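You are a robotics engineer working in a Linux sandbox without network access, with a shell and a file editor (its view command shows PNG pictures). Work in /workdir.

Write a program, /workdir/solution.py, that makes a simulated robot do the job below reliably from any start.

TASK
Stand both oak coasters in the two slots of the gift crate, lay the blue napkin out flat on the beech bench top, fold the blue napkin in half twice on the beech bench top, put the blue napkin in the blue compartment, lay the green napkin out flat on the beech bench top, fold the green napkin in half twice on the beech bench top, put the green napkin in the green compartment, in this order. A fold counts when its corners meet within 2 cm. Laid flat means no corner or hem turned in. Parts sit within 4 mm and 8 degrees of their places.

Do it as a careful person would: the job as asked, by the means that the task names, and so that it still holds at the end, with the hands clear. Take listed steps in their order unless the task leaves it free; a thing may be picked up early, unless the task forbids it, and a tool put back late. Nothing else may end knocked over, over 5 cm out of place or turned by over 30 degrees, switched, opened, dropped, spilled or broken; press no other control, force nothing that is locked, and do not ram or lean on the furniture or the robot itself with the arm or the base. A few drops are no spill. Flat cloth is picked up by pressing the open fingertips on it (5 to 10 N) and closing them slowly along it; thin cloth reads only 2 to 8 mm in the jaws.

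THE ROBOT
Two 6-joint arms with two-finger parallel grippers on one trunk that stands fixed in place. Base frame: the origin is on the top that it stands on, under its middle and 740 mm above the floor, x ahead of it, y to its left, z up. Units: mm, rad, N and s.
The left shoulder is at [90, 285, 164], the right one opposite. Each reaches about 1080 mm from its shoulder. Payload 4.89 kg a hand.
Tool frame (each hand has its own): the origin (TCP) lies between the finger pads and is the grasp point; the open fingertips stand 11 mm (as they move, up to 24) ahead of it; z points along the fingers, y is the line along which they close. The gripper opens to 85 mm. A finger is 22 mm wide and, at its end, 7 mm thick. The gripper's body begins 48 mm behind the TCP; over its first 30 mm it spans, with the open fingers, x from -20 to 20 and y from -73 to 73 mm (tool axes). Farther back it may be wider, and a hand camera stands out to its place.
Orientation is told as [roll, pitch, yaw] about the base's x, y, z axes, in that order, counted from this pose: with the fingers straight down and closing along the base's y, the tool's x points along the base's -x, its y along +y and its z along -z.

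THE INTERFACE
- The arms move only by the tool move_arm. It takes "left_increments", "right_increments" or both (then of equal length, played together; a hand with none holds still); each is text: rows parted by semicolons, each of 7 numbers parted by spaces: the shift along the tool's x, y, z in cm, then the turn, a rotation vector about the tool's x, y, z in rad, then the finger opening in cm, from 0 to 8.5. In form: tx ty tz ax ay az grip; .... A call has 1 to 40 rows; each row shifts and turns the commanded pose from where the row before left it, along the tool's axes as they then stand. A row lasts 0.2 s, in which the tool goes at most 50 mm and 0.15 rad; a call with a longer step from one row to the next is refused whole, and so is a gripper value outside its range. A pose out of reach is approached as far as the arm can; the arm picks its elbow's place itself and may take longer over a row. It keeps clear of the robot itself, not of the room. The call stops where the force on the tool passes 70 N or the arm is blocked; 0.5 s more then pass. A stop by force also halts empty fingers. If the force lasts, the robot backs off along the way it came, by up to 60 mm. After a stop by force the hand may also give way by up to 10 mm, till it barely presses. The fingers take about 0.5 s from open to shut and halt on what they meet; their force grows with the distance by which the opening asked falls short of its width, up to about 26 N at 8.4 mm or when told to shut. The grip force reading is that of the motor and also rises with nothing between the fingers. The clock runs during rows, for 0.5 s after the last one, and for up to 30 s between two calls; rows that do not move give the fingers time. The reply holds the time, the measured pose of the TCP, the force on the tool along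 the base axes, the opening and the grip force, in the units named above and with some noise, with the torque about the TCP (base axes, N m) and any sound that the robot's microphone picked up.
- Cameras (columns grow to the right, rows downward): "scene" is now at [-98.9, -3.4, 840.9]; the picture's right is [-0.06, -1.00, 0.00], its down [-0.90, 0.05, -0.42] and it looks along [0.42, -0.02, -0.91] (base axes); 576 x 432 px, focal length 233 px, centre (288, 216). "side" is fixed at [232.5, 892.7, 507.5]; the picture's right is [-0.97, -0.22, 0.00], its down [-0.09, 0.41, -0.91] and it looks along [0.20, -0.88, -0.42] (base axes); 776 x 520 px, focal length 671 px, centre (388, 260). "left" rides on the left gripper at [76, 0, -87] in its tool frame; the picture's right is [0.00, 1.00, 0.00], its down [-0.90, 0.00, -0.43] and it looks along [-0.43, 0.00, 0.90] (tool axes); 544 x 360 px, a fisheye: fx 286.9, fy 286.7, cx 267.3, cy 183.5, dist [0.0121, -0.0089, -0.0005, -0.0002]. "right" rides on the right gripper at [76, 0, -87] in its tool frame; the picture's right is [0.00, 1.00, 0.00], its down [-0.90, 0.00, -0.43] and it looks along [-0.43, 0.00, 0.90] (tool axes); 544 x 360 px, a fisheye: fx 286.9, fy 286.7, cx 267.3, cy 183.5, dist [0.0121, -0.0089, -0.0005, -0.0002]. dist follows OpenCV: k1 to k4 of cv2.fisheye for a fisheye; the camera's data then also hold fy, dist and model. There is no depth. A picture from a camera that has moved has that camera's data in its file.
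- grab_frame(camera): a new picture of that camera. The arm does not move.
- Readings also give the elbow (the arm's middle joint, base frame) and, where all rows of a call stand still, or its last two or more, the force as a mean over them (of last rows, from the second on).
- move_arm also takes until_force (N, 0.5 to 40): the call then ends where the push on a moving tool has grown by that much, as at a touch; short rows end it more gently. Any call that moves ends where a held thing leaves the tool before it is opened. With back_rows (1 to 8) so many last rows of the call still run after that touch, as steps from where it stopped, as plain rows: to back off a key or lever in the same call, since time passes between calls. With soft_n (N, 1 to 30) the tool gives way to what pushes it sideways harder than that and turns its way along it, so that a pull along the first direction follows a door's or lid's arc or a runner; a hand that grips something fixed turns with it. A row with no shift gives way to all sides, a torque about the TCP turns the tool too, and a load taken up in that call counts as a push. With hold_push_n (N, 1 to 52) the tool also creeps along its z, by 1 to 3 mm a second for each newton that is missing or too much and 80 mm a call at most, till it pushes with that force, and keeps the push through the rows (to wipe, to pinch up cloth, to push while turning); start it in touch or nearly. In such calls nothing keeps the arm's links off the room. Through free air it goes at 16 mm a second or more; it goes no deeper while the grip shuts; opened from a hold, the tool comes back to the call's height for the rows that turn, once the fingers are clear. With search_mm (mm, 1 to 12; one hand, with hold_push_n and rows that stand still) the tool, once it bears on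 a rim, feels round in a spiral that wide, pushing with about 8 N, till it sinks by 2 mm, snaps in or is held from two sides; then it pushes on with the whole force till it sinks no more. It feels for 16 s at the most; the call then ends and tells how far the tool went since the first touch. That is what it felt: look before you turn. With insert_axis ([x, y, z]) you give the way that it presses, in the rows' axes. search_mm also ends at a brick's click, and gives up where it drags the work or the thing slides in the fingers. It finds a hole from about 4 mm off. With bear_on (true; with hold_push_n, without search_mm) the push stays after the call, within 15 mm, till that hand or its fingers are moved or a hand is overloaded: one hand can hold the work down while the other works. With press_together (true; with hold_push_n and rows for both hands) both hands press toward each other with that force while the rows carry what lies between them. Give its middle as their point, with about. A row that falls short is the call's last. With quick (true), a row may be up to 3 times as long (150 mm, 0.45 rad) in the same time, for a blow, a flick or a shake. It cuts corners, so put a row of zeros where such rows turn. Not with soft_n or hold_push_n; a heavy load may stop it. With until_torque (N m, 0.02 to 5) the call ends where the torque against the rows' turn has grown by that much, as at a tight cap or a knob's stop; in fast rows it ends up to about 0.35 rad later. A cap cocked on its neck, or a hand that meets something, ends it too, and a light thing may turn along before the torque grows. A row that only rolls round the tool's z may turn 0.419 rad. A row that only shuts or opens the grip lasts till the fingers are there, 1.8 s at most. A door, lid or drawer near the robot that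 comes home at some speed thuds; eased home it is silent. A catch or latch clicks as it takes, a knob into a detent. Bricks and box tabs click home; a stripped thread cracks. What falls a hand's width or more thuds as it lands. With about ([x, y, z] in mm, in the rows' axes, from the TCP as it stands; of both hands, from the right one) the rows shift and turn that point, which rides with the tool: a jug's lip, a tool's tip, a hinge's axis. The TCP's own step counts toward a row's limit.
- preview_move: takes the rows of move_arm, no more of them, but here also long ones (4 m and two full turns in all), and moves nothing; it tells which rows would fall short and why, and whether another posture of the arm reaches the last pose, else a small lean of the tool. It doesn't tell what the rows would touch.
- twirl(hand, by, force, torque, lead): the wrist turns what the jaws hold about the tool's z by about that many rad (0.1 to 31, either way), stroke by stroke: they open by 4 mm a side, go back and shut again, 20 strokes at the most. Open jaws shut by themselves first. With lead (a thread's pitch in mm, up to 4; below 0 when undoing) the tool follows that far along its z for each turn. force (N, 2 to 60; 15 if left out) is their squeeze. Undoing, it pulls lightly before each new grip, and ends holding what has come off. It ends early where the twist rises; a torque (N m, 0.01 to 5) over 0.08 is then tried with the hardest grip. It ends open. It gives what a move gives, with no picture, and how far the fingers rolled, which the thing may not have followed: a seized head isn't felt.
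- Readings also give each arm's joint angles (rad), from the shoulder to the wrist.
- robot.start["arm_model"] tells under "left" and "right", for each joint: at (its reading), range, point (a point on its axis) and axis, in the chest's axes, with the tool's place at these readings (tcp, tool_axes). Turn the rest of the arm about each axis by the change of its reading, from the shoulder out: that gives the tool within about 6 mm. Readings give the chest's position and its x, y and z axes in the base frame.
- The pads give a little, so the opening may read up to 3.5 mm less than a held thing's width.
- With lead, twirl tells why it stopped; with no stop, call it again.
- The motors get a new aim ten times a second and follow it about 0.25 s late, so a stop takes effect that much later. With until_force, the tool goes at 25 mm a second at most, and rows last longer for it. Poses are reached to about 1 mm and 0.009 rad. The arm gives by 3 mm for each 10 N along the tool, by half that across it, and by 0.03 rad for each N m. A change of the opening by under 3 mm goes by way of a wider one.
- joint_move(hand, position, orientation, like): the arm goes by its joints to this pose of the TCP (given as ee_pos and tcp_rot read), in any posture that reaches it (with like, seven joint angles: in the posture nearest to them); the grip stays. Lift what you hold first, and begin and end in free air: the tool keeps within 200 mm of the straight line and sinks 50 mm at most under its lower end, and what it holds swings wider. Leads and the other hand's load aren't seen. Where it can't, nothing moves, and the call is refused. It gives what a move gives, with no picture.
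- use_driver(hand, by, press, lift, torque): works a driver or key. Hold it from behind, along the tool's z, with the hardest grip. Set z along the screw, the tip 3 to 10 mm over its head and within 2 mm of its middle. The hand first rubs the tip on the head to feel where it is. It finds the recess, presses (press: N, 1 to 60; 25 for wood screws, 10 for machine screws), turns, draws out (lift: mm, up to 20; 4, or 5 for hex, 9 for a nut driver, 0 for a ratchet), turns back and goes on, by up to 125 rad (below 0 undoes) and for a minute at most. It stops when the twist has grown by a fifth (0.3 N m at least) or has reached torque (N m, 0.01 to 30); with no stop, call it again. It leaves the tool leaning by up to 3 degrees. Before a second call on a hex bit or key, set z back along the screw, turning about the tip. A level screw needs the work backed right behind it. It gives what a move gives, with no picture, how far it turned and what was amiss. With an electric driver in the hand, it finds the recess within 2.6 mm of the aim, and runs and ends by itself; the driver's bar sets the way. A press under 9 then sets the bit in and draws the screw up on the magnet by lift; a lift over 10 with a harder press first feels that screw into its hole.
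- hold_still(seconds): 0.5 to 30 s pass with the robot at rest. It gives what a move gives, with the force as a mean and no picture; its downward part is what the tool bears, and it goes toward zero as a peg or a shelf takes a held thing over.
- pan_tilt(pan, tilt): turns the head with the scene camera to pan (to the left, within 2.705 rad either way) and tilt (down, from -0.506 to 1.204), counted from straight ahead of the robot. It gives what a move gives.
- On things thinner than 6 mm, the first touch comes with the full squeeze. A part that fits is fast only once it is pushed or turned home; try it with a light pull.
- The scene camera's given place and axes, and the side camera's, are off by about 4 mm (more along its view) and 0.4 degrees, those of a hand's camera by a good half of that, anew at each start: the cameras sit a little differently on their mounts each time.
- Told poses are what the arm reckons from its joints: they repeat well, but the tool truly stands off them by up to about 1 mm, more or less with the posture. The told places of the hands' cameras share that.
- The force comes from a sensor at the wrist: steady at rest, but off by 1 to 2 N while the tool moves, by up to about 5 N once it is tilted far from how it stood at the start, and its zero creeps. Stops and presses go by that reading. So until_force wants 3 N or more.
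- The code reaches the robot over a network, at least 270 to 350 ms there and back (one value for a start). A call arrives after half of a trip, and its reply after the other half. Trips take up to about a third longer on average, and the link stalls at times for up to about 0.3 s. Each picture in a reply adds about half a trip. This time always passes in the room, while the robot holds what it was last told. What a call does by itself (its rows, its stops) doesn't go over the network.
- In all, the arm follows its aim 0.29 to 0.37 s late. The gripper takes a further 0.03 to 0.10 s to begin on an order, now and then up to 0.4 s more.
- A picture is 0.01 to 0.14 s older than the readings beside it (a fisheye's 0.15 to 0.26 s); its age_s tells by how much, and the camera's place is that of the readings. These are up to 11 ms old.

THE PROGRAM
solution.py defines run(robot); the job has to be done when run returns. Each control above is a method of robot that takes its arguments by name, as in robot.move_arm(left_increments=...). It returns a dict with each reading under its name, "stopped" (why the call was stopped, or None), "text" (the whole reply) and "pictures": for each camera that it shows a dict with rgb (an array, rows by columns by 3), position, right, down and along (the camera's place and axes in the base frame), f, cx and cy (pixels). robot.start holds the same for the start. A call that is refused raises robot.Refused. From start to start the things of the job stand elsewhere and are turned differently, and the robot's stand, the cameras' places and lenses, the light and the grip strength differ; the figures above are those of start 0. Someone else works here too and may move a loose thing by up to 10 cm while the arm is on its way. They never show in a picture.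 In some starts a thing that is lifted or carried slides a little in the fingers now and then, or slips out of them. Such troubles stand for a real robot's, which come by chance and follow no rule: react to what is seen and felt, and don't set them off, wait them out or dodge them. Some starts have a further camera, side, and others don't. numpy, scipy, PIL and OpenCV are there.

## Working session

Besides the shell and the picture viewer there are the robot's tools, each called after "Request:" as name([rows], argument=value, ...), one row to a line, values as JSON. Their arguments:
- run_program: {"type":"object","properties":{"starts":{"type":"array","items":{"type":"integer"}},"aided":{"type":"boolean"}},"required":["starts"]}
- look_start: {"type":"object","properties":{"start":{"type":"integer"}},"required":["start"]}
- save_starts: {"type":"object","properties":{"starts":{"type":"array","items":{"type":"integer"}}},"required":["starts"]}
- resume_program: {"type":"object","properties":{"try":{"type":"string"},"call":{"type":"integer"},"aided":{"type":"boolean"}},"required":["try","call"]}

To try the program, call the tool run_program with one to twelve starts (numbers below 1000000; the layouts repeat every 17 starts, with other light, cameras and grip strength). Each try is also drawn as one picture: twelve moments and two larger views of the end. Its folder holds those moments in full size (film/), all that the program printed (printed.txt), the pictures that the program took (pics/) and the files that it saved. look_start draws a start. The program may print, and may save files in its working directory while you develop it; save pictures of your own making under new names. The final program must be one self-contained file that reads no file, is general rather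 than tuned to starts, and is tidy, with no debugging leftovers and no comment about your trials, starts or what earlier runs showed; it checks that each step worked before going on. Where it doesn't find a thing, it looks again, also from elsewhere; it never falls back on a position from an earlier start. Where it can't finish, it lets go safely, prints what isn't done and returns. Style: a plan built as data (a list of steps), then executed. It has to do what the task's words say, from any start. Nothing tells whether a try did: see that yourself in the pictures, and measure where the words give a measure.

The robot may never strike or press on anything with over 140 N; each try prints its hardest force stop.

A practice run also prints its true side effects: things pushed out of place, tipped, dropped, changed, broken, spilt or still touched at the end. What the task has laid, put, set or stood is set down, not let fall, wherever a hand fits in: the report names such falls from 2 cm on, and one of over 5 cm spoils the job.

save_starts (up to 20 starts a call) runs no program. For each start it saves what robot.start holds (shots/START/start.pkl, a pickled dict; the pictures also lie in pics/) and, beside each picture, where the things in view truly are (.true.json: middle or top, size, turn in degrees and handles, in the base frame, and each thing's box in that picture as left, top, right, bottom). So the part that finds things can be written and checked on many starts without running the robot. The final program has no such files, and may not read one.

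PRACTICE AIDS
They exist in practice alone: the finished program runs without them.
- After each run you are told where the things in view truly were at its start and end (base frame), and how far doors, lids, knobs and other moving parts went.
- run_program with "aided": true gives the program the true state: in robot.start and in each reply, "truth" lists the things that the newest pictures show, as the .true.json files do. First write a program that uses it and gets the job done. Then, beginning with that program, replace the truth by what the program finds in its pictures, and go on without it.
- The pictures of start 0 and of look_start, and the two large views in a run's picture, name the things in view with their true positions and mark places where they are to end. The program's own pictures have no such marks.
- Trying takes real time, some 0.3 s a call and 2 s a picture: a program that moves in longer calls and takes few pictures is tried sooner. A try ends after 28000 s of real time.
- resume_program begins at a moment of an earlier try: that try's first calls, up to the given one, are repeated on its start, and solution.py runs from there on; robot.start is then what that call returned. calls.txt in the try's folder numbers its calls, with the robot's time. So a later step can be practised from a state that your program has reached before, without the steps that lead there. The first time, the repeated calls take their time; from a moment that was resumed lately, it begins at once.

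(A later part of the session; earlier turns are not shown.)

```bash
cd /workdir; cat src/napkin.py
```

```text
from bench import *  #src
# ---------------------------------------------------------------- handling cloth

CLOTH_HOLD = 0.3  # the least opening that tells of cloth in the jaws
HEM_DEPTH = 32.0  # how far from a hem it is pinched, so that both fingers land on the cloth

# A place to pinch: the point between the fingertips, the way into the cloth, the tool's yaw and how it leans aside.
Grip = namedtuple("Grip", "point inward yaw splay", defaults=[np.zeros(2)])


def fingers_at(grip, shift, height, opening, lean=np.zeros(2)):
    """The pose with the fingertips over a grip's point plus a shift, their lowest edge at height, leaning that way."""
    axes = turned(grip.yaw)
    for way in (grip.splay, lean):
        axes = Rotation.from_rotvec(np.cross(UP, np.r_[way, 0])).as_matrix() @ axes
    height += np.abs(axes[2, :2]) @ [11, opening / 2 + 7]
    return Pose(np.r_[grip.point + shift, height] - axes[:, 2] * tip_ahead(opening), axes, opening)


def pressing_rows(poses):
    """Rows that change only the opening take seconds each; a slight shift along the fingers' edge keeps them short."""
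    return [pose.but(by=pose.axes[:, 0] * 0.6 * (i % 2)) for i, pose in enumerate(poses)]


def hem_grips(a, b):
    """Grips for both hands near the ends of the hem from a to b, which has the cloth on its left; the nearer first."""
    along = unit(b - a)
    inward, yaw = left_of(along), nearest_angle(bearing(along), 0, np.pi)
    ends = sorted([a + 20 * along + HEM_DEPTH * inward, b - 20 * along + HEM_DEPTH * inward], key=lambda end: end @ heading(yaw))
    return {hand: Grip(end, inward, yaw) for hand, end in zip(HANDS if yaw < 0 else HANDS[::-1], ends)}


class ClothMoves:
    """The ways in which the hands pick cloth up, carry it and lay it down."""

    def __init__(self, bench):
        self.bench, self.arms = bench, bench.arms

    def grips_now(self, hands, inward):
        aim = self.arms.aim
        return {hand: Grip(aim[hand].fingertips()[:2], inward, aim[hand].yaw(hand)) for hand in hands}

    def press_through(self, legs, press):
        """Goes through the legs, a row each, with the fingertips pressed on the bench."""
        self.arms.play({hand: pressing_rows([leg[hand] for leg in legs]) for hand in legs[0]}, hold_push_n=press)

    def pinch(self, grips, opening=40.0, press=7.0, level=0.0, clear=14.0, slide=0.0, lean=0.0):
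        """Presses the open fingertips on the cloth and shuts them; with slide 1, the inner one keeps its place."""
        arms = self.arms

        def at(height, gap=opening):
            return {hand: fingers_at(grip, grip.inward * slide * (opening - gap) / 2, height, gap, -grip.inward * lean)
                    for hand, grip in grips.items()}

        arms.route(at(125), at(level + 4 + clear))
        arms.move(at(level + 4), step=5, until_force=8)
        short = max(arms.aim[hand].pos[2] - pose.pos[2] for hand, pose in at(level + 4).items())
        gaps = [opening] * 7 + list(np.linspace(opening, 0, 9)) + [0, 0]
        self.press_through([at(level + 4 + short, gap) for gap in gaps], press)
        say(arms, "pinched", COLOUR[0], grips)  #dev
        arms.holding = {hand: CLOTH_HOLD for hand in grips if arms.opening(hand) > CLOTH_HOLD}
        return len(arms.holding) == len(grips)

    def unpinch(self, grips, opening=44.0, slide=0.0, level=0.0, lean=0.0):
        """Presses the fingertips down and opens them, which draws the cloth between them flat."""
        def at(gap):
            return {hand: fingers_at(grip, -grip.inward * slide * gap / 2, level + 4, gap, grip.inward * lean)
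                    for hand, grip in grips.items()}

        self.arms.holding.clear()
        self.arms.move(at(0), step=8)
        self.press_through([at(gap) for gap in [0] * 5 + list(np.linspace(0, opening, 12)) + [opening] * 2], 4)
        say(self.arms, "unpinched", COLOUR[0], grips)  #dev
        self.lift_off(grips)

    def stroke_out(self, hand, grip, reach):
        """Pins the cloth with one finger and sweeps the other one out over a corner that is turned in."""
        self.arms.route({hand: fingers_at(grip, 0, 130, 0), OTHER[hand]: parked(OTHER[hand])}, {hand: fingers_at(grip, 0, 25, 0)})
        self.unpinch({hand: grip}, reach, slide=1.0)

    def lift_off(self, hands):
        aim = self.arms.aim
        self.arms.move({hand: aim[hand].but(by=15 * UP) for hand in hands}, step=5)
        self.arms.route({hand: aim[hand].but(z=130) for hand in hands})

    def stretch(self, left, right):
        """Presses a hand on each of two opposite hems and draws them apart till the cloth between lies smooth."""
        out, slack = unit(left - right), max(SIDE - length(left - right), 0)
        cramped = [max(290 - length(point - ARM_BASE[hand]), 0) for hand, point in zip(HANDS, (left, right))]
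        lean = out * (cramped[1] - cramped[0]) / 220
        grips = {"left": Grip(left - 4 * out, -out, bearing(-out), lean),
                 "right": Grip(right + 4 * out, out, bearing(out), lean)}

        def at(gone, height):
            return {hand: fingers_at(grip, -grip.inward * gone, height, 50) for hand, grip in grips.items()}

        self.arms.route(at(0, 110), at(0, 25))
        self.arms.move(at(0, 4), step=7)
        self.press_through([at(part * (slack / 2 + 5), 4) for part in np.clip(np.arange(-5, 10) / 7, 0, 1)], 5)
        self.lift_off(HANDS)

    def release(self, hands, way):
        """Lets go, and strokes the cloth that stood in the jaws down along way with the trailing finger."""
        grips = self.grips_now(hands, -way)

        def at(gone, height, gap):
            return {hand: fingers_at(grip, way * gone, height, gap) for hand, grip in grips.items()}

        self.arms.holding.clear()
        self.arms.move(at(1, 8, 12), at(2, 8, 24), at(4, 7, 32), at(14, 5, 32), at(35, 4, 32), at(33, 30, 32), step=9)
        self.arms.route(at(10, 110, 50))

    def draw_taut(self, most):
        """Moves the hands apart till the cloth between them pulls."""
        aim = self.arms.aim
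        out = unit((aim["left"].pos - aim["right"].pos) * [1, 1, 0])
        self.arms.move({hand: aim[hand].but(by=out * OUTWARD[hand] * most / 2) for hand in HANDS}, step=3, until_force=3)
        say(self.arms, "taut", COLOUR[0])  #dev

    def hang(self, holder):
        """Holds the napkin up in front of the other hand."""
        arms, taker = self.arms, OTHER[holder]
        middle = mid_yaw(holder, hang_pose(holder).pos)
        high = hang_pose(holder, np.clip(arms.aim[holder].yaw(holder), middle - 2.7, middle + 2.7))
        arms.route({holder: arms.aim[holder].but(z=380)}, {holder: high, taker: halfway(taker)}, {taker: lookout(taker)})

    def scan(self, holder, colour):
        """Turns the hanging napkin before the other hand's camera; gives the points of its body."""
        arms, taker = self.arms, OTHER[holder]
        first = arms.aim[holder].yaw(holder)
        way = 1.0 if first < mid_yaw(holder, arms.aim[holder].pos) else -1.0
        shots = []
        for k in range(6):
            arms.route({holder: hang_pose(holder, first + way * k * np.pi / 6)})
            view, hold = self.bench.look(taker), arms.measured(holder)
            shots.append((view, silhouette(view, self.bench.backdrops[taker], colour),
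                          hold.pos - TIP * UP, hold.yaw(holder)))
        return carve(shots)

    def take_hem(self, holder, body, face):
        """The other hand takes the hanging napkin by a hem, on the side that brings this face of it underneath."""
        arms, taker, bite = self.arms, OTHER[holder], 25.0
        low = body[:, 2].min()
        tip = body[body[:, 2] < low + 6]
        tip = tip[np.linalg.norm(tip - tip[tip[:, 2].argmin()], axis=1) < 25].mean(0)[:2]

        def layer(rise):
            flat = body[np.abs(body[:, 2] - low - rise) < 4.5, :2]
            return flat[np.linalg.norm(flat - tip, axis=1) < 1.2 * rise + 15]

        rise = float(np.clip(-low - 205, 50, 80))
        cut, spine = layer(rise), tip * (1 + rise / low)
        if not len(cut) or not len(layer(40)):
            return False
        look = lookout(taker)
        ahead, axis = heading(look.yaw(taker)), fit_line(layer(40))[1]
        middle, now = mid_yaw(holder, arms.aim[holder].pos), arms.aim[holder].yaw(holder)
        options = []
        for out in (axis, -axis):
            reach = (cut - spine) @ out
            edge = cut[reach > reach.max() - bite].mean(0)
            edge += out * (reach.max() - 4 - (edge - spine) @ out)
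            yaw = nearest_angle(bearing(-ahead) - bearing(out), middle)
            cost = abs(yaw - now) * 4 - min(reach.max(), 65) - 100 * OUTWARD[taker] * cross(out, face)
            cost += 1000 * (abs(yaw - middle) > 2.9)
            options.append((cost, yaw, edge - out * bite))
        _, yaw, spot = min(options, key=lambda option: option[0])
        log("take: length %.0f" % -low, "tip", tip, "spot", spot, "costs", [round(o[0]) for o in options], "cross %.2f" % cross(axis, face))  #dev
        hold = hang_pose(holder, yaw)
        target = hold.fingertips() + spin(yaw) @ np.r_[spot, low + rise]
        grip = Pose(target - look.axes[:, 2] * (TIP - 4), look.axes, OPEN)
        ready = grip.but(by=-np.r_[ahead, 0] * ((grip.pos - look.pos)[:2] @ ahead))
        arms.route({holder: hold, taker: ready})
        arms.route({taker: grip}, step=25)
        arms.move({taker: grip.but(grip=0)})
        say(arms, "taken", COLOUR[0])  #dev
        if arms.opening(taker) > CLOTH_HOLD:
            arms.holding[taker] = CLOTH_HOLD
        else:
            arms.route({taker: look})
        return taker in arms.holding

    def spread_and_lay(self, holder):
        """Brings both hands level, draws the napkin taut and drags it on to the bench, toward the robot."""
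        arms, taker, way = self.arms, OTHER[holder], heading(np.pi)
        span = length(arms.aim[holder].fingertips() - arms.aim[taker].fingertips()) - 30
        places = {hand: [372, 20 * OUTWARD[holder] + span / 2 * OUTWARD[hand], 320] for hand in HANDS}
        yaws = {taker: -np.pi / 2 * OUTWARD[taker]}
        swung = arms.aim[holder].yaw(holder) + yaws[taker] - lookout(taker).yaw(taker)
        middle = mid_yaw(holder, places[holder])
        yaws[holder] = np.clip(swung, middle - 2.5, middle + 2.5)
        arms.route({hand: Pose(places[hand], turned(yaws[hand]), 0) for hand in HANDS}, step=35, turn=0.12)
        self.draw_taut(90)
        grips = self.grips_now(HANDS, -way)

        def at(gone, height):
            return {hand: fingers_at(grip, way * gone, height, 0) for hand, grip in grips.items()}

        arms.route(at(0, 225), step=35)
        arms.move(at(12, 200), at(65, 180), at(210, 35), at(235, 8), step=18)
        self.release(HANDS, way)
        return way

    def lay_by_hem(self, grips):
        """Lifts the napkin by the hem that is pinched and drags it on to the bench, along the crate."""
        arms = self.arms
        near, far = grips.values()
        middle, half = (near.point + far.point) / 2, length(far.point - near.point) / 2 - 4
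        way = np.array([0.0, np.sign(cross(near.inward, heading(near.yaw)))])
        goal = np.array([WORK_SPOT[0] - 3, -160 * way[1]])

        def swung(part, z):
            frame = Place(middle + (goal - middle) * part ** np.array([0.6, 2.0]), near.yaw * (1 - part))
            return {hand: Pose([*frame.at([x, 0]), z], turned(frame.yaw), 0) for hand, x in zip(grips, (-half, half))}

        arms.route(swung(0, 250), step=35)
        arms.move(*[swung(part, 265) for part in ramp(max(abs(near.yaw) / 0.13, length(goal - middle) / 25, 7))])
        self.draw_taut(30)
        taut = self.grips_now(HANDS, -way)

        def at(gone, height):
            return {hand: fingers_at(grip, way * gone, height, 0) for hand, grip in taut.items()}

        arms.move(at(0, 223), at(30, 203), at(110, 173), at(280, 40), at(298, 30), at(288, 4), step=16)
        say(arms, "down", COLOUR[0])  #dev
        self.unpinch(self.grips_now(HANDS, -way), slide=1.0)
        return way

    def drape(self, grips, path, level, lean):
        """Lays what hangs from the grips down along a path of (way gone, height, share of the lean); lets go."""
        def at(gone, height, share=1.0, gap=0.0):
            return {hand: fingers_at(grip, grip.inward * gone, level + height, gap, grip.inward * lean * share)
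                    for hand, grip in grips.items()}

        self.arms.route(at(*path[0]), step=20)
        say(self.arms, "lifted", COLOUR[0], grips)  #dev
        self.arms.move(*[at(*point) for point in path[1:]], at(0, 4.5), step=12)
        say(self.arms, "down", COLOUR[0], grips)  #dev
        self.arms.holding.clear()
        self.arms.move(at(1, 4, gap=12), at(3, 4, gap=24), at(3 + 40 * lean, 30, gap=28), step=8)
        self.arms.route(at(3 + 55 * lean, 125, 0, 40))

    def halve(self, grips, end):
        """Lifts the line that halves the napkin and lays both halves down together, with that line at end."""
        self.arms.route({hand: fingers_at(grip, 0, 135, 0) for hand, grip in grips.items()}, step=20)
        ends = {hand: grip._replace(point=grip.point + grip.inward * ((end - grip.point) @ grip.inward))
                for hand, grip in grips.items()}
        self.drape(ends, [(-205, 140, 0), (-195, 114, 0), (-110, 88, 0.33), (-30, 25, 1)], 0.0, 0.5)

    def turn_over(self, starts, ends, depth):
        """Carries the pinched end of a napkin over to its other end, lets go and pushes the pleat over."""
        def at(part, height, lean=0.0, gap=0.0, beyond=0.0):
            blend = {hand: Grip(*[a + (b - a) * part for a, b in zip(starts[hand], ends[hand])]) for hand in starts}
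            return {hand: fingers_at(grip, grip.inward * beyond, height + VAR["ridge"] * (hand == "right") * part, gap, grip.inward * lean)
                    for hand, grip in blend.items()}

        lean, hover = VAR["lean2"], VAR["hover"]
        self.arms.move(at(0.1, 25), at(0.35, 58), step=12)
        tell(self.arms, "raised", ["left"])  #dev
        self.arms.move(at(0.6, 62, lean / 3), at(0.88, 34, lean), at(1, VAR["land"], lean), step=12)
        tell(self.arms, "landed", ["left"])  #dev
        self.arms.holding.clear()
        self.arms.move(at(1, VAR["land"] + 2, lean, 8), at(1, VAR["land"] + 4, lean, 18), at(1, 42, lean, 18, 4), step=6)
        tell(self.arms, "opened", ["left"])  #dev
        if hover:
            self.arms.move(*[at(1, height, 0.18, 18, beyond) for beyond, height in
                             ((-34, 42), (-34, hover + 6), (-28, hover), (depth - 16, hover), (depth - 16, 40))], step=9)
        self.arms.route({hand: self.arms.aim[hand].but(z=130) for hand in starts})

    def carry(self, hand, end, level, opening):
        """Takes what a hand has pinched to another place, and draws its pleat flat there."""
        self.arms.move({hand: self.arms.aim[hand].but(by=50 * UP)}, step=12)
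        tell(self.arms, "lifted", [hand])  #dev
        self.arms.route({hand: self.arms.aim[hand].but(z=150)}, {hand: fingers_at(end, 0, 126, 0)}, {hand: fingers_at(end, 0, 75, 0)}, step=25)
< truncated lines 275-288 >
...y([0.0, OUTWARD[holder]])
            grip = Grip(np.array([WORK_SPOT[0], 0.0]), -way, 0.0)
            arms.route({holder: arms.aim[holder].but(z=max(arms.aim[holder].pos[2], 380))},
                       {holder: fingers_at(grip, -140 * way, 355, 0)})
            arms.move(*[{holder: fingers_at(grip, way * y, z, 0)} for y, z in ((-120, 270), (120, 8))], step=20)
            self.release([holder], way)


# ---------------------------------------------------------------- the napkins

class Napkin:
    """One napkin on its way from a heap to its compartment."""

    def __init__(self, moves, colour):
        self.moves, self.bench, self.arms, self.colour = moves, moves.bench, moves.arms, colour
        self.side = "left" if COMPARTMENT_Y[colour] > 0 else "right"
        self.outline = None  # as last seen; None once it may have moved
        self.handled = False
        self.held_side = np.zeros(2)  # the side by which it was last laid down is a fold more often than a hem
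        self.hem_lays = 0  # since it was last shaken out
        self.stretched = False  # since it was last laid down
        self.strokes = 0  # since it was last laid down
        self.misses = []  # places where a pinch caught nothing

    def look_at(self, spot):
        """The patch of its colour that is nearest to a spot, seen from above that spot."""
        hand = "left" if spot[1] > -130 else "right"
        place = np.minimum(spot + [42, 0], [560, np.inf])
        place = ARM_BASE[hand] + unit(place - ARM_BASE[hand]) * max(length(place - ARM_BASE[hand]), 300)
        self.arms.route({hand: Pose([*place, 300], turned(0, 0.15), OPEN), OTHER[hand]: parked(OTHER[hand])})
        view = self.bench.look(hand)
        mask = colour_mask(view, self.colour, zoom=2)
        view.blank(mask, self.bench.compartment(self.colour), (COMPARTMENT + 4,) * 2, [RIM_TOP], zoom=2)
        found = [outline for outline in patches(view, mask, self.colour, 3.0)
                 if 60 < outline.middle[0] < 720 and abs(outline.middle[1] - self.bench.crate.middle[1]) < 600
                 and min(length(outline.middle - base) for base in ARM_BASE.values()) > 170]
        return max(found, key=lambda outline: outline.depth(spot), default=None)

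    def look_round(self, spot):
        for _ in range(3):
            outline = self.look_at(spot)
            if outline is None or length(outline.middle - spot) < 50:
                break
            spot = outline.middle
        return outline

    def find(self):
        beside = np.array([0, 280 * OUTWARD[self.side]])
        outline = self.look_round(WORK_SPOT if self.handled else self.bench.crate.at(beside))
        if outline is None:
            crate = self.bench.look_at_crate()
            outline = self.bench.contents(self.colour)
            for spot in (crate.at(beside), WORK_SPOT, crate.middle, crate.at(-beside)):
                outline = outline or self.look_round(spot)
        if outline is None:
            raise Trouble(f"the {self.colour} napkin is not to be seen")
        return outline

    def seen(self):
        if self.outline is None:
            COLOUR[0] = self.colour + " napkin"  #dev
            self.outline = self.find()
            q = self.outline.quad()  #dev
            say(self.arms, "seen area %.2f quad %s sides %s dents %s" % (self.outline.area / SIDE ** 2, q.round().astype(int).tolist(), side_lengths(q).round(), self.outline.dents(q).round()), COLOUR[0], [])  #dev
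        return self.outline

    def take_in_hand(self):
        """The outline to work by, which is out of date from then on."""
        outline, self.outline = self.seen(), None
        return outline

    def have_room(self, grips, opening=40.0):
        return all(self.bench.has_room(hand, grip.point, grip.yaw, opening) for hand, grip in grips.items())

    def pinch(self, grips, **options):
        """Pinches with each hand, or else smooths the pleats out again."""
        if not self.moves.pinch(grips, **options):
            self.misses += [grip.point for grip in grips.values()]
            self.moves.unpinch(grips)
            raise Trouble("the pinch did not catch the cloth")
        self.handled, self.stretched, self.strokes, self.misses = True, False, 0, []

    def missed_near(self, point):
        return sum(length(point - miss) < 20 for miss in self.misses)

    # laying it out

    def best_tip(self, outline):
        """The hand and the grip for the most corner-like tip of the outline, or else for any part of the cloth."""
        places = [(corner.doubt + rank, corner.tip + corner.inward * inset, corner.inward, bearing(corner.inward) + turn)
                  for corner in outline.corners() for rank, inset, turn in ((0, VAR["inset"], np.pi / 2), (0.7, 22, 0))]
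        for corner in outline.corners() if VAR["hem_tip"] else []:
            for way in (1, -1):
                a, along, rough = fit_line(outline.stretch(corner.index + 14 * way - 11, corner.index + 14 * way + 11))
                point = a + along * ((corner.tip - a) @ along + way * VAR["hem_tip"]) + 13 * left_of(along)
                places.append((corner.doubt + rough / 3 - 1, point, left_of(along), bearing(along)))
        inside = grid(*[np.arange(low, high, 15.0) for low, high in zip(outline.points.min(0), outline.points.max(0))])
        places += [(30 - outline.depth(point) / 5, point, unit(outline.middle - point), self.bench.crate.yaw + turn)
                   for point in inside.reshape(-1, 2) if outline.depth(point) > 6 for turn in (0, np.pi / 2)]
        options = []
        for cost, point, inward, across in places:
            for hand in HANDS:
                middle = mid_yaw(hand, point)
                for yaw in nearest_angle(across + np.array([0, np.pi]), middle):
                    worry = 10 * self.missed_near(point) + abs(yaw - middle) / 20 - OUTWARD[hand] * point[1] / 1000
                    options.append((cost + worry, hand, Grip(point, inward, yaw)))
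        for _, hand, grip in sorted(options, key=lambda option: option[0]):
            if OUTWARD[hand] * grip.point[1] > -160 and self.have_room({hand: grip}):
                log("tip %.1f" % _, hand, grip.point, "yaw %.2f" % grip.yaw)  #dev
                return hand, grip
        raise Trouble(f"there is no room to pinch the {self.colour} napkin")

    def best_hem(self, outline, square):
        """Grips for the stretch of the outline that is most surely a free hem; None if none is sure enough."""
        if square:
            corners = outline.quad()
            hems = [((dent + abs(SIDE - length(b - a)) / 2) / 5, a, b)
                    for dent, (a, b) in zip(outline.dents(corners), sides(corners))]
        else:
            hems = outline.hems()
        options = []
        for doubt, a, b in hems:
            grips = hem_grips(a, b)
            doubt += (3 if square else 12) * max(cross(self.held_side, unit(b - a)) - 0.5, 0)
            doubt += 4 * sum(self.missed_near(grip.point) for grip in grips.values())
            if doubt < 7.5 and self.have_room(grips):
                options.append((doubt, grips))
        log("hems", [(round(float(d), 1), [g.point.round().tolist() for g in gs.values()]) for d, gs in sorted(options, key=lambda o: o[0])[:2]], "square" * int(square), "lays", self.hem_lays)  #dev
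        return min(options, key=lambda option: option[0])[1] if options else None

    def shake_out(self, outline):
        """Hangs the napkin up by a tip, takes a hem with the other hand and lays it down spread between the two."""
        holder, grip = self.best_tip(outline)
        self.arms.route({OTHER[holder]: parked(OTHER[holder])})
        self.pinch({holder: grip}, level=2.0, clear=60.0)
        self.hem_lays = 0
        self.moves.hang(holder)
        upper_face = heading(bearing(grip.inward) - grip.yaw)
        for _ in range(3):
            body = self.moves.scan(holder, self.colour)
            if len(body) and self.moves.take_hem(holder, body, upper_face):
                self.held_side = self.moves.spread_and_lay(holder)
                return
        raise Trouble("the second hand did not catch the hanging napkin")

    def smooth(self, corners):
        far_left, near_left, near_right, far_right = facing(corners, heading(np.pi / 2))
        self.stretched = True
        for part in (0.16, 0.84):
            self.moves.stretch(near_left + (far_left - near_left) * part, near_right + (far_right - near_right) * part)

    def stroke_corner(self, corner, inward, dent):
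        """Tells whether a hand could reach the corner."""
        depth = float(np.clip(2 * dent + 20, 45, 95))
        point, reach = corner + inward * depth, min(depth, OPEN)
        self.strokes += 1
        for hand in HANDS if point[1] > 0 else HANDS[::-1]:
            yaw = nearest_angle(bearing(inward) + np.pi / 2, mid_yaw(hand, point), np.pi)
            if self.bench.has_room(hand, point - inward * reach / 2, yaw, reach):
                log("STROKE", hand, corner, "dent %.0f" % dent)  #dev
                self.moves.stroke_out(hand, Grip(point, inward, yaw), reach)
                return True
        return False

    def open_up(self):
        """One round of laying out: smoothing it, laying it by a hem if one lies free, or else shaking it out."""
        outline = self.take_in_hand()
        corners = outline.quad()
        spans = side_lengths(corners)
        square = outline.area > 0.76 * SIDE ** 2 and spans.min() > SIDE - 65 and spans.max() < SIDE + 20
        if square and self.hem_lays and self.is_squarely_placed(corners):
            if not self.stretched:
                log("SMOOTH")  #dev
                return self.smooth(corners)
            worst = min(corners, key=outline.depth)
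            dent = -outline.depth(worst)
            if dent > 7 and self.strokes < 2 and self.stroke_corner(worst, unit(corners.mean(0) - worst), dent):
                return
        grips = self.best_hem(outline, square) if self.hem_lays < 3 else None
        if grips is None:
            return self.shake_out(outline)
        self.pinch(grips)
        self.hem_lays += 1
        self.held_side = self.moves.lay_by_hem(grips)

    def is_squarely_placed(self, corners):
        grips = self.first_fold(corners)
        return abs(grips["left"].yaw) < 0.3 and abs(corners.mean(0)[1]) < 90 and self.have_room(grips)

    def is_flat(self):
        outline = self.seen()
        corners = outline.quad()
        spans = side_lengths(corners)
        return (self.stretched and spans.min() > SIDE - 16 and spans.max() < SIDE + 12 and outline.area > 0.94 * SIDE ** 2
                and outline.dents(corners).max() < 8 and self.is_squarely_placed(corners))

    # folding it

    @staticmethod
    def first_fold(corners):
        """Grips on the line that halves the flat napkin from near to far."""
        a, b, c, d = facing(corners, heading(np.pi / 2))
        near, far = (b + c) / 2, (a + d) / 2
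        along = unit(far - near)
        way, yaw = -left_of(along), bearing(along)
        return {"left": Grip(near + 22 * along, way, yaw), "right": Grip(far - 22 * along, way, yaw)}

    @staticmethod
    def end_grips(corner, inward, width, depth):
        """Grips for both hands, side by side, on an end of the halved napkin; its open corner is on the left."""
        along = left_of(inward)
        return {"left": Grip(corner + depth * inward - VAR["side"] * along, inward, bearing(-along), VAR["splay"][0] * along),
                "right": Grip(corner + depth * inward - (width - 22) * along, inward, bearing(along), -VAR["splay"][1] * along)}

    def fold_once(self):
        grips = self.first_fold(self.take_in_hand().quad())
        self.pinch(grips)
        self.moves.halve(grips, np.array([WORK_SPOT[0], -42.0]))

    def fold_again(self):
        far_other, far_corner, corner, other = facing(self.take_in_hand().quad(), heading(0))
        width, opening = length(corner - other), VAR["open2"]
        depth = VAR["flap"] + opening
        inward, back = left_of(unit(other - corner)), left_of(unit(far_other - far_corner))
        log("near corner", corner, "far", far_corner, "width %.0f" % width)  #dev
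        self.pinch(self.end_grips(corner, inward, width, depth - opening / 2), opening=opening, press=VAR["press2"], level=2.0, slide=1.0)
        tell(self.arms, "gripped", ["left"])  #dev
        self.moves.turn_over(self.end_grips(corner, inward, width, depth),
                             self.end_grips(far_corner, back, width - 2, VAR["beyond"] - depth), depth)
        self.far_end = far_corner, back, width

    def iron(self):
        corner, way, width = self.far_end
        grips = self.end_grips(corner, way, width, -VAR["sweep"] + 2)
        grips = {hand: grip._replace(inward=-grip.inward) for hand, grip in grips.items()}
        self.arms.route(*[{hand: fingers_at(grip, 0, z, 0) for hand, grip in grips.items()} for z in (130, 30)])
        self.moves.unpinch(grips, VAR["sweep"] - 4, slide=1.0, level=7.0)

    def is_halved(self):
        outline = self.seen()
        corners = facing(outline.quad(), heading(-np.pi / 2))
        excess = side_lengths(corners) - np.tile([SIDE, SIDE / 2 - 2], 2)
        return excess.min() > -10 and excess.max() < 11 and outline.dents(corners).max() < 12

    def is_quartered(self):
        outline = self.seen()
        corners = outline.quad()
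        excess = side_lengths(corners) - SIDE / 2
        return excess.min() > -8 and excess.max() < 10 and outline.dents(corners).max() < 10

    # putting it away

    def stow(self):
        """Pinches a pleat across the folded napkin and sets it into its compartment."""
        hand, home, opening = self.side, self.bench.compartment(self.colour), VAR["open3"]
        corners = facing(self.take_in_hand().quad(), heading(0))
        packet = Place(corners.mean(0), bearing(corners[:2].sum(0) - corners[2:].sum(0)))
        yaw = -OUTWARD[hand] * np.pi / 2 * VAR["across"]
        self.arms.route({OTHER[hand]: parked(OTHER[hand])})
        self.pinch({hand: Grip(packet.at(VAR["spot"]), heading(0), packet.yaw + yaw)}, opening=opening, press=VAR["press3"], level=6.0, clear=20.0)
        tell(self.arms, "regripped", [hand])  #dev
        self.moves.carry(hand, Grip(home.at(VAR["spot"]), heading(0), home.yaw + yaw), FLOOR_TOP + 6, min(opening + 4, OPEN))

    def is_stowed(self):
        """Whether it lies in its compartment, still as small as a napkin that is folded twice."""
        self.bench.look_at_crate()
        self.outline, contents = None, self.bench.contents(self.colour)
        if contents: say(self.arms, "contents area %.0f box %s at %s" % (contents.area, side_lengths(contents.box()).round(), self.bench.compartment(self.colour).local(contents.middle).round()), COLOUR[0], [])  #dev
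        return contents is not None and contents.area > 6000 and side_lengths(contents.box()).max() < 175
```

```bash
cd /workdir; sed -n 270,292p src/napkin.py; cat src/motion.py src/plan.py src/dev.py src/devrun.py
```

```text
    def carry(self, hand, end, level, opening):
        """Takes what a hand has pinched to another place, and draws its pleat flat there."""
        self.arms.move({hand: self.arms.aim[hand].but(by=50 * UP)}, step=12)
        tell(self.arms, "lifted", [hand])  #dev
        self.arms.route({hand: self.arms.aim[hand].but(z=150)}, {hand: fingers_at(end, 0, 126, 0)}, {hand: fingers_at(end, 0, 75, 0)}, step=25)
        tell(self.arms, "carried", [hand])  #dev
        self.arms.move({hand: fingers_at(end, 0, level + 8, 0)}, step=8)
        tell(self.arms, "lowered", [hand])  #dev
        self.unpinch({hand: end}, opening, level=level)

    def set_down(self):
        """Lays whatever cloth is still held on the bench, with one hand."""
        arms = self.arms
        aloft = [hand for hand in arms.holding if arms.aim[hand].pos[2] > 70]
        holder = max(aloft, key=lambda hand: arms.aim[hand].pos[2], default=None)
        arms.holding = {holder: CLOTH_HOLD} if holder else {}
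        if holder:
            arms.park([OTHER[holder]])
            way = np.array([0.0, OUTWARD[holder]])
            grip = Grip(np.array([WORK_SPOT[0], 0.0]), -way, 0.0)
            arms.route({holder: arms.aim[holder].but(z=max(arms.aim[holder].pos[2], 380))},
                       {holder: fingers_at(grip, -140 * way, 355, 0)})
            arms.move(*[{holder: fingers_at(grip, way * y, z, 0)} for y, z in ((-120, 270), (120, 8))], step=20)
from geo import *  #src
# ---------------------------------------------------------------- moving the arms

HANDS = ("left", "right")
OUTWARD = {"left": 1.0, "right": -1.0}
OTHER = {"left": "right", "right": "left"}
ARM_BASE = {hand: np.array([60.0, 420.0 * OUTWARD[hand]]) for hand in HANDS}
FINGERS_DOWN = np.diag([-1.0, 1.0, -1.0])
OPEN = 85.0
TIP = 24.0  # how far the shut fingertips stand ahead of the TCP


def turned(yaw=0.0, pitch=0.0, roll=0.0):
    """Tool axes for an orientation as the robot tells it."""
    return Rotation.from_euler("xyz", [roll, pitch, yaw]).as_matrix() @ FINGERS_DOWN


def turn_between(a, b):
    return Rotation.from_matrix(a.T @ b).as_rotvec()


def tip_ahead(opening):
    """How far the fingertips stand ahead of the TCP."""
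    return np.sqrt(56.8 ** 2 - (opening / 2 - 5.4) ** 2) - 32.0


def mid_yaw(hand, pos):
    """The yaw at which the last wrist joint is in the middle of its range, with the tool upright at pos."""
    reach = np.asarray(pos)[:2] - ARM_BASE[hand]
    return bearing(reach) + OUTWARD[hand] * np.arcsin(min(127.0 / length(reach), 1.0))


def ramp(rows):
    """Parts of a way, for a move that speeds up and slows down and needs so many rows at full speed."""
    speeds = np.ones(int(np.ceil(rows)) + 1)
    speeds[[0, -1]] = 0.5
    return np.cumsum(speeds) / speeds.sum()


class Pose:
    """A tool pose with a finger opening."""

    def __init__(self, pos, axes, grip):
        self.pos, self.axes, self.grip = np.array(pos, float), axes, float(grip)

    def but(self, by=0.0, z=None, axes=None, grip=None):
        new = Pose(self.pos + by, self.axes if axes is None else axes, self.grip if grip is None else grip)
        if z is not None:
            new.pos[2] = z
        return new

    def spun(self, angle):
        return self.but(axes=spin(angle) @ self.axes)

    def toward(self, other, part):
        turn = Rotation.from_rotvec(turn_between(self.axes, other.axes) * part).as_matrix()
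        return Pose(self.pos + (other.pos - self.pos) * part, self.axes @ turn,
                    self.grip + (other.grip - self.grip) * part)

    def yaw(self, hand):
        """The yaw, unwrapped to lie within the range of that hand's wrist."""
        return nearest_angle(bearing(-self.axes[:, 0]), mid_yaw(hand, self.pos))

    def fingertips(self):
        return self.pos + self.axes[:, 2] * tip_ahead(self.grip)


def parked(hand):
    return Pose([330, 290 * OUTWARD[hand], 300], turned(-0.8 * OUTWARD[hand]), OPEN)


def halfway(hand):
    """A pose between an upright tool and one that looks across to the other hand."""
    return Pose([330, 150 * OUTWARD[hand], 310], turned(-1.08 * OUTWARD[hand], -0.5), OPEN)


def rows_text(start, poses):
    rows = []
    for pose in poses:
        shift = start.axes.T @ (pose.pos - start.pos) / 10
        values = [*shift, *turn_between(start.axes, pose.axes), np.clip(pose.grip, 0, OPEN) / 10]
        rows.append(" ".join(f"{value:.5f}" for value in values))
        start = pose
    return ";".join(rows)


def straight_tracks(start, goals, step, turn):
    """Even rows from the start poses to the goals."""
    count = int(np.ceil(max(max(length(goal.pos - start[hand].pos) / step, 1e-6,
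                                length(turn_between(start[hand].axes, goal.axes)) / turn)
                            for hand, goal in goals.items())))
    return {hand: [start[hand].toward(goal, (i + 1) / count) for i in range(count)] for hand, goal in goals.items()}


def gentle_tracks(start, goals, step, turn):
    """Rows that begin and end slowly and turn each wrist the way round that its range allows."""
    ways, count = {}, 2
    for hand, goal in goals.items():
        swing = goal.yaw(hand) - start[hand].yaw(hand)
        unswung = goal.spun(-swing)
        ways[hand] = (unswung, swing)
        angle = np.hypot(swing, length(turn_between(start[hand].axes, unswung.axes)))
        count = max(count, length(goal.pos - start[hand].pos) / step, angle / turn)
    return {hand: [start[hand].toward(unswung, part).spun(swing * part) for part in ramp(count)]
            for hand, (unswung, swing) in ways.items()}


class Arms:
    """Both arms, moved by absolute poses. A leg is a dict that gives a pose for each hand that moves."""

    def __init__(self, robot):
        self.robot, self.reply = robot, robot.start
        self.aim = {hand: self.measured(hand) for hand in HANDS}
        self.holding = {}  # for each hand that holds something, the opening below which it has lost it

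    def opening(self, hand):
        return self.reply[hand + "_opening"]

    def measured(self, hand):
        roll, pitch, yaw = self.reply[hand + "_tcp_rot"]
        return Pose(self.reply[hand + "_ee_pos"], turned(yaw, pitch, roll), min(self.opening(hand), OPEN))

    def play(self, tracks, **options):
        """Sends one pose a row for each hand named; tells whether a touch that was watched for ended it."""
        count = len(next(iter(tracks.values())))
        for first in range(0, count, 40):
            part = {hand: track[first:first + 40] for hand, track in tracks.items()}
            texts = {hand + "_increments": rows_text(self.aim[hand], part[hand]) for hand in part}
            self.reply = self.robot.move_arm(**texts, **options)
            stop = self.reply["stopped"]
            for hand in part:
                aim, now = part[hand][-1], self.measured(hand)
                astray = length(now.pos - aim.pos) > 8 or length(turn_between(now.axes, aim.axes)) > 0.05
                if astray and not stop and "hold_push_n" not in options: log("ASTRAY", hand, aim.pos, now.pos, self.reply["text"][:200])  #dev
                self.aim[hand] = now.but(grip=aim.grip) if stop or astray or "hold_push_n" in options else aim
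            if stop and "until_force" not in options: log("STOP", stop)  #dev
            self.check_holds()
            if stop and "left the tool" in stop:
                done = first + int(re.search(r"\d+|$", stop).group() or 1)
                rest = [{hand: track[i] for hand, track in tracks.items()} for i in range(done, count)]
                return bool(rest) and self.move(*rest, **options)
            if stop and "until_force" not in options:
                raise Trouble(stop)
            if stop:
                return True
        return False

    def check_holds(self):
        lost = [hand for hand, least in self.holding.items() if self.opening(hand) < least]
        for hand in lost:
            del self.holding[hand]
        if lost:
            raise Trouble(f"the {lost[0]} hand lost its hold")

    def follow(self, legs, make_tracks, step, turn, options):
        hands = [hand for hand in HANDS if any(hand in leg for leg in legs)]
        last, tracks = dict(self.aim), {hand: [] for hand in hands}
        for leg in legs:
            part = make_tracks(last, {hand: leg.get(hand, last[hand]) for hand in hands}, step, turn)
            for hand in hands:
                tracks[hand] += part[hand]
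                last[hand] = part[hand][-1]
        return self.play(tracks, **options)

    def move(self, *legs, step=45.0, turn=0.14, **options):
        """Goes through the legs at an even pace of at most step mm a row."""
        return self.follow(legs, straight_tracks, step, turn, options)

    def route(self, *legs, step=45.0, turn=0.14, **options):
        """Goes through the legs and slows down at the end of each."""
        return self.follow(legs, gentle_tracks, step, turn, options)

    def park(self, hands=HANDS):
        """Opens these hands a little, lifts them clear and takes them aside."""
        eased = {hand: self.aim[hand].but(grip=max(self.opening(hand), 18)) for hand in hands}
        lifted = {hand: pose.but(z=max(pose.pos[2], 220)) for hand, pose in eased.items()}
        upright = {hand: halfway(hand) for hand in hands if self.aim[hand].axes[2, 2] > -0.8}
        self.route(eased, lifted, upright, {hand: parked(hand) for hand in hands})
from coasters import *  #src
from napkin import *  #src
# ---------------------------------------------------------------- the plan

# act is repeated until done tells so, at most tries times. Should ready no longer hold, the plan goes back by so many steps.
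Step = namedtuple("Step", "text act done tries ready back", defaults=[lambda: True, 0])


def make_plan(bench, coasters, moves):
    plan = [Step("find the crate", bench.check_camera, lambda: bench.camera_checked, 3)]
    for name, slot in (("right", -SLOT_Y), ("left", SLOT_Y)):
        plan.append(Step(f"stand a coaster in the {name} slot",
                         partial(coasters.stand, slot), partial(coasters.stands_in, slot), 5))
    plan.append(Step("look the bench over", bench.note_backgrounds, lambda: len(bench.backdrops) == len(HANDS), 3))
    for colour in ("blue", "green"):
        napkin, name = Napkin(moves, colour), f"the {colour} napkin"
        plan += [Step(f"lay {name} out flat", napkin.open_up, napkin.is_flat, 30),
                 Step(f"fold {name} in half", napkin.fold_once, napkin.is_halved, 8, napkin.is_flat, 1),
                 Step(f"fold {name} in half again", napkin.fold_again, napkin.is_quartered, 10, napkin.is_halved, 2),
                 Step(f"put {name} in its compartment", napkin.stow, napkin.is_stowed, 6, napkin.is_quartered, 3)]
    return plan


def let_go(arms, coasters, moves):
    """Sets down whatever is still held and takes both hands aside."""
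    for _ in range(3):
        try:
            coasters.put_back()
            moves.set_down()
            return arms.park()
        except (Trouble, arms.robot.Refused) as trouble:
            print("While letting go:", trouble)
            log("LETGO", trouble)  #dev


def run(robot):
    arms = Arms(robot)
    bench = Bench(arms)
    coasters, moves = Coasters(bench), ClothMoves(bench)
    plan = make_plan(bench, coasters, moves)
    index, tries_left = 0, [step.tries for step in plan]
    index = dev_start(arms, bench, plan)  #dev
    while index < len(plan):
        step = plan[index]
        if arms.reply["t"] > VAR["limit"]: break  #dev
        try:
            if step.done():
                log("DONE", step.text, "t", arms.reply["t"], "call", CALLS[0])  #dev
                index += 1
            elif tries_left[index] <= 0:
                break
            elif not step.ready():
                log("BACK from", step.text, "call", CALLS[0])  #dev
                index -= step.back
            else:
                log("ACT", step.text, "t", arms.reply["t"], "call", CALLS[0])  #dev
                step.act()
                tries_left[index] -= 1
        except (Trouble, robot.Refused) as trouble:
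            print(f"Trouble at '{step.text}': {trouble}")  #final
            log("TROUBLE", step.text, trouble)  #dev
            let_go(arms, coasters, moves)
            tries_left[index] -= 1
            if tries_left[index] < 0:
                break
    let_go(arms, coasters, moves)
    print("Not done: " + "; ".join(step.text for step in plan[index:]) if index < len(plan) else "All done.")
    log("END", index, "t", arms.reply["t"])  #dev
# ---- development helpers (not part of the final program)
import os, time, json, inspect, traceback
from PIL import Image
np.set_printoptions(precision=1, suppress=True, linewidth=250)
NS, CALLS, COLOUR, VAR = [0], [0], ["blue napkin"], {}
def log(*a):
    with open("log.txt", "a") as f: print(*a, file=f)
def things(reply, name): return [t for t in reply.get("truth") or [] if t["name"] == name]
def truth(arms, name):
    return [(np.array(t["own_corners"]).astype(int).tolist(), t["lies_open"], t["top_z"]) if "own_corners" in t else (t["centre"], t.get("yaw"), t.get("tilt")) for t in things(LAST[0] or arms.reply, name)]
LAST = [None]
def say(arms, tag, name, hands=("left", "right")):
    r = arms.reply
    s = " ".join("%s %s o%.1f f%s" % (h[0].upper(), np.round(r[h + "_ee_pos"]).astype(int).tolist(), r[h + "_opening"], np.round(r[h + "_wrist_force"]).astype(int).tolist()) for h in hands)
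    log(tag, "t", r["t"], s, "TRUE", str(truth(arms, name)).replace(" ", ""))
def snap(arms, cam):
    q = arms.robot.grab_frame(camera=cam)
    NS[0] += 1
    os.makedirs("snaps", exist_ok=True)
    base = "snaps/%03d_%s_%s" % (NS[0], inspect.stack()[2].function.replace("_", ""), cam)
    p = q["pictures"][cam]
    Image.fromarray(p["rgb"]).save(base + ".png")
    d = {k: (v.tolist() if hasattr(v, "tolist") else v) for k, v in p.items() if k != "rgb"}
    d["truth"] = q.get("truth"); d["t"] = arms.reply["t"]; d["call"] = CALLS[0]; d["colour"] = COLOUR[0]
    json.dump(d, open(base + ".json", "w"))
    return View(p)
def start_no(): return int(os.getcwd().split("start")[-1].split("_")[0])
class Counting:
    def __init__(self, robot): self._r = robot
    def __getattr__(self, k):
        f = getattr(self._r, k)
        if k not in ("move_arm", "grab_frame", "pan_tilt", "hold_still"): return f
        def g(**kw):
            CALLS[0] += 1
            LAST[0] = f(**kw)
            return LAST[0]
        return g
def shot(arms, tag, cams=("left", "right")):
    for cam in cams:
        q = arms.robot.grab_frame(camera=cam); NS[0] += 1
        base = "snaps/%03d_%s_%s" % (NS[0], tag.replace(" ", ""), cam); p = q["pictures"][cam]
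        os.makedirs("snaps", exist_ok=True); Image.fromarray(p["rgb"]).save(base + ".png")
        d = {k: (v.tolist() if hasattr(v, "tolist") else v) for k, v in p.items() if k != "rgb"}
        d["truth"] = q.get("truth"); d["t"] = arms.reply["t"]; d["call"] = CALLS[0]; d["colour"] = COLOUR[0]
        json.dump(d, open(base + ".json", "w"))
ORDER = [[0, 1, 2, 3]]
def tell(arms, tag, cams=()):
    if VAR.get("shots"): shot(arms, tag, cams)
    t = things(LAST[0] or {}, COLOUR[0])
    c = np.array(t[0]["own_corners"], float)[ORDER[0]] if t else np.zeros((4, 3))
    log("T", tag, str(c.round().astype(int).tolist()).replace(" ", ""), "gap %.0f" % max(length(p - q) for p in c for q in c), "open %.1f %.1f" % (arms.opening("left"), arms.opening("right")))
def dev_start(arms, bench, plan): return 0
plain_run = run
def run(robot):
    st = start_no()
    VAR.update(limit=1100, press2=9.0, end=35.0, pin=[8.0, 14.0][st % 2],
               tips=[[(0, 30, 0.0), (0.7, 40, np.pi / 2)], [(0, 40, np.pi / 2), (0.7, 30, 0.0)], [(0, 16, np.pi / 2), (0.7, 22, 0.0)]][st % 3])
    log(VAR)
    try: plain_run(Counting(robot))
    except Exception: log("CRASH", traceback.format_exc()[-900:]); print("crash")
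```

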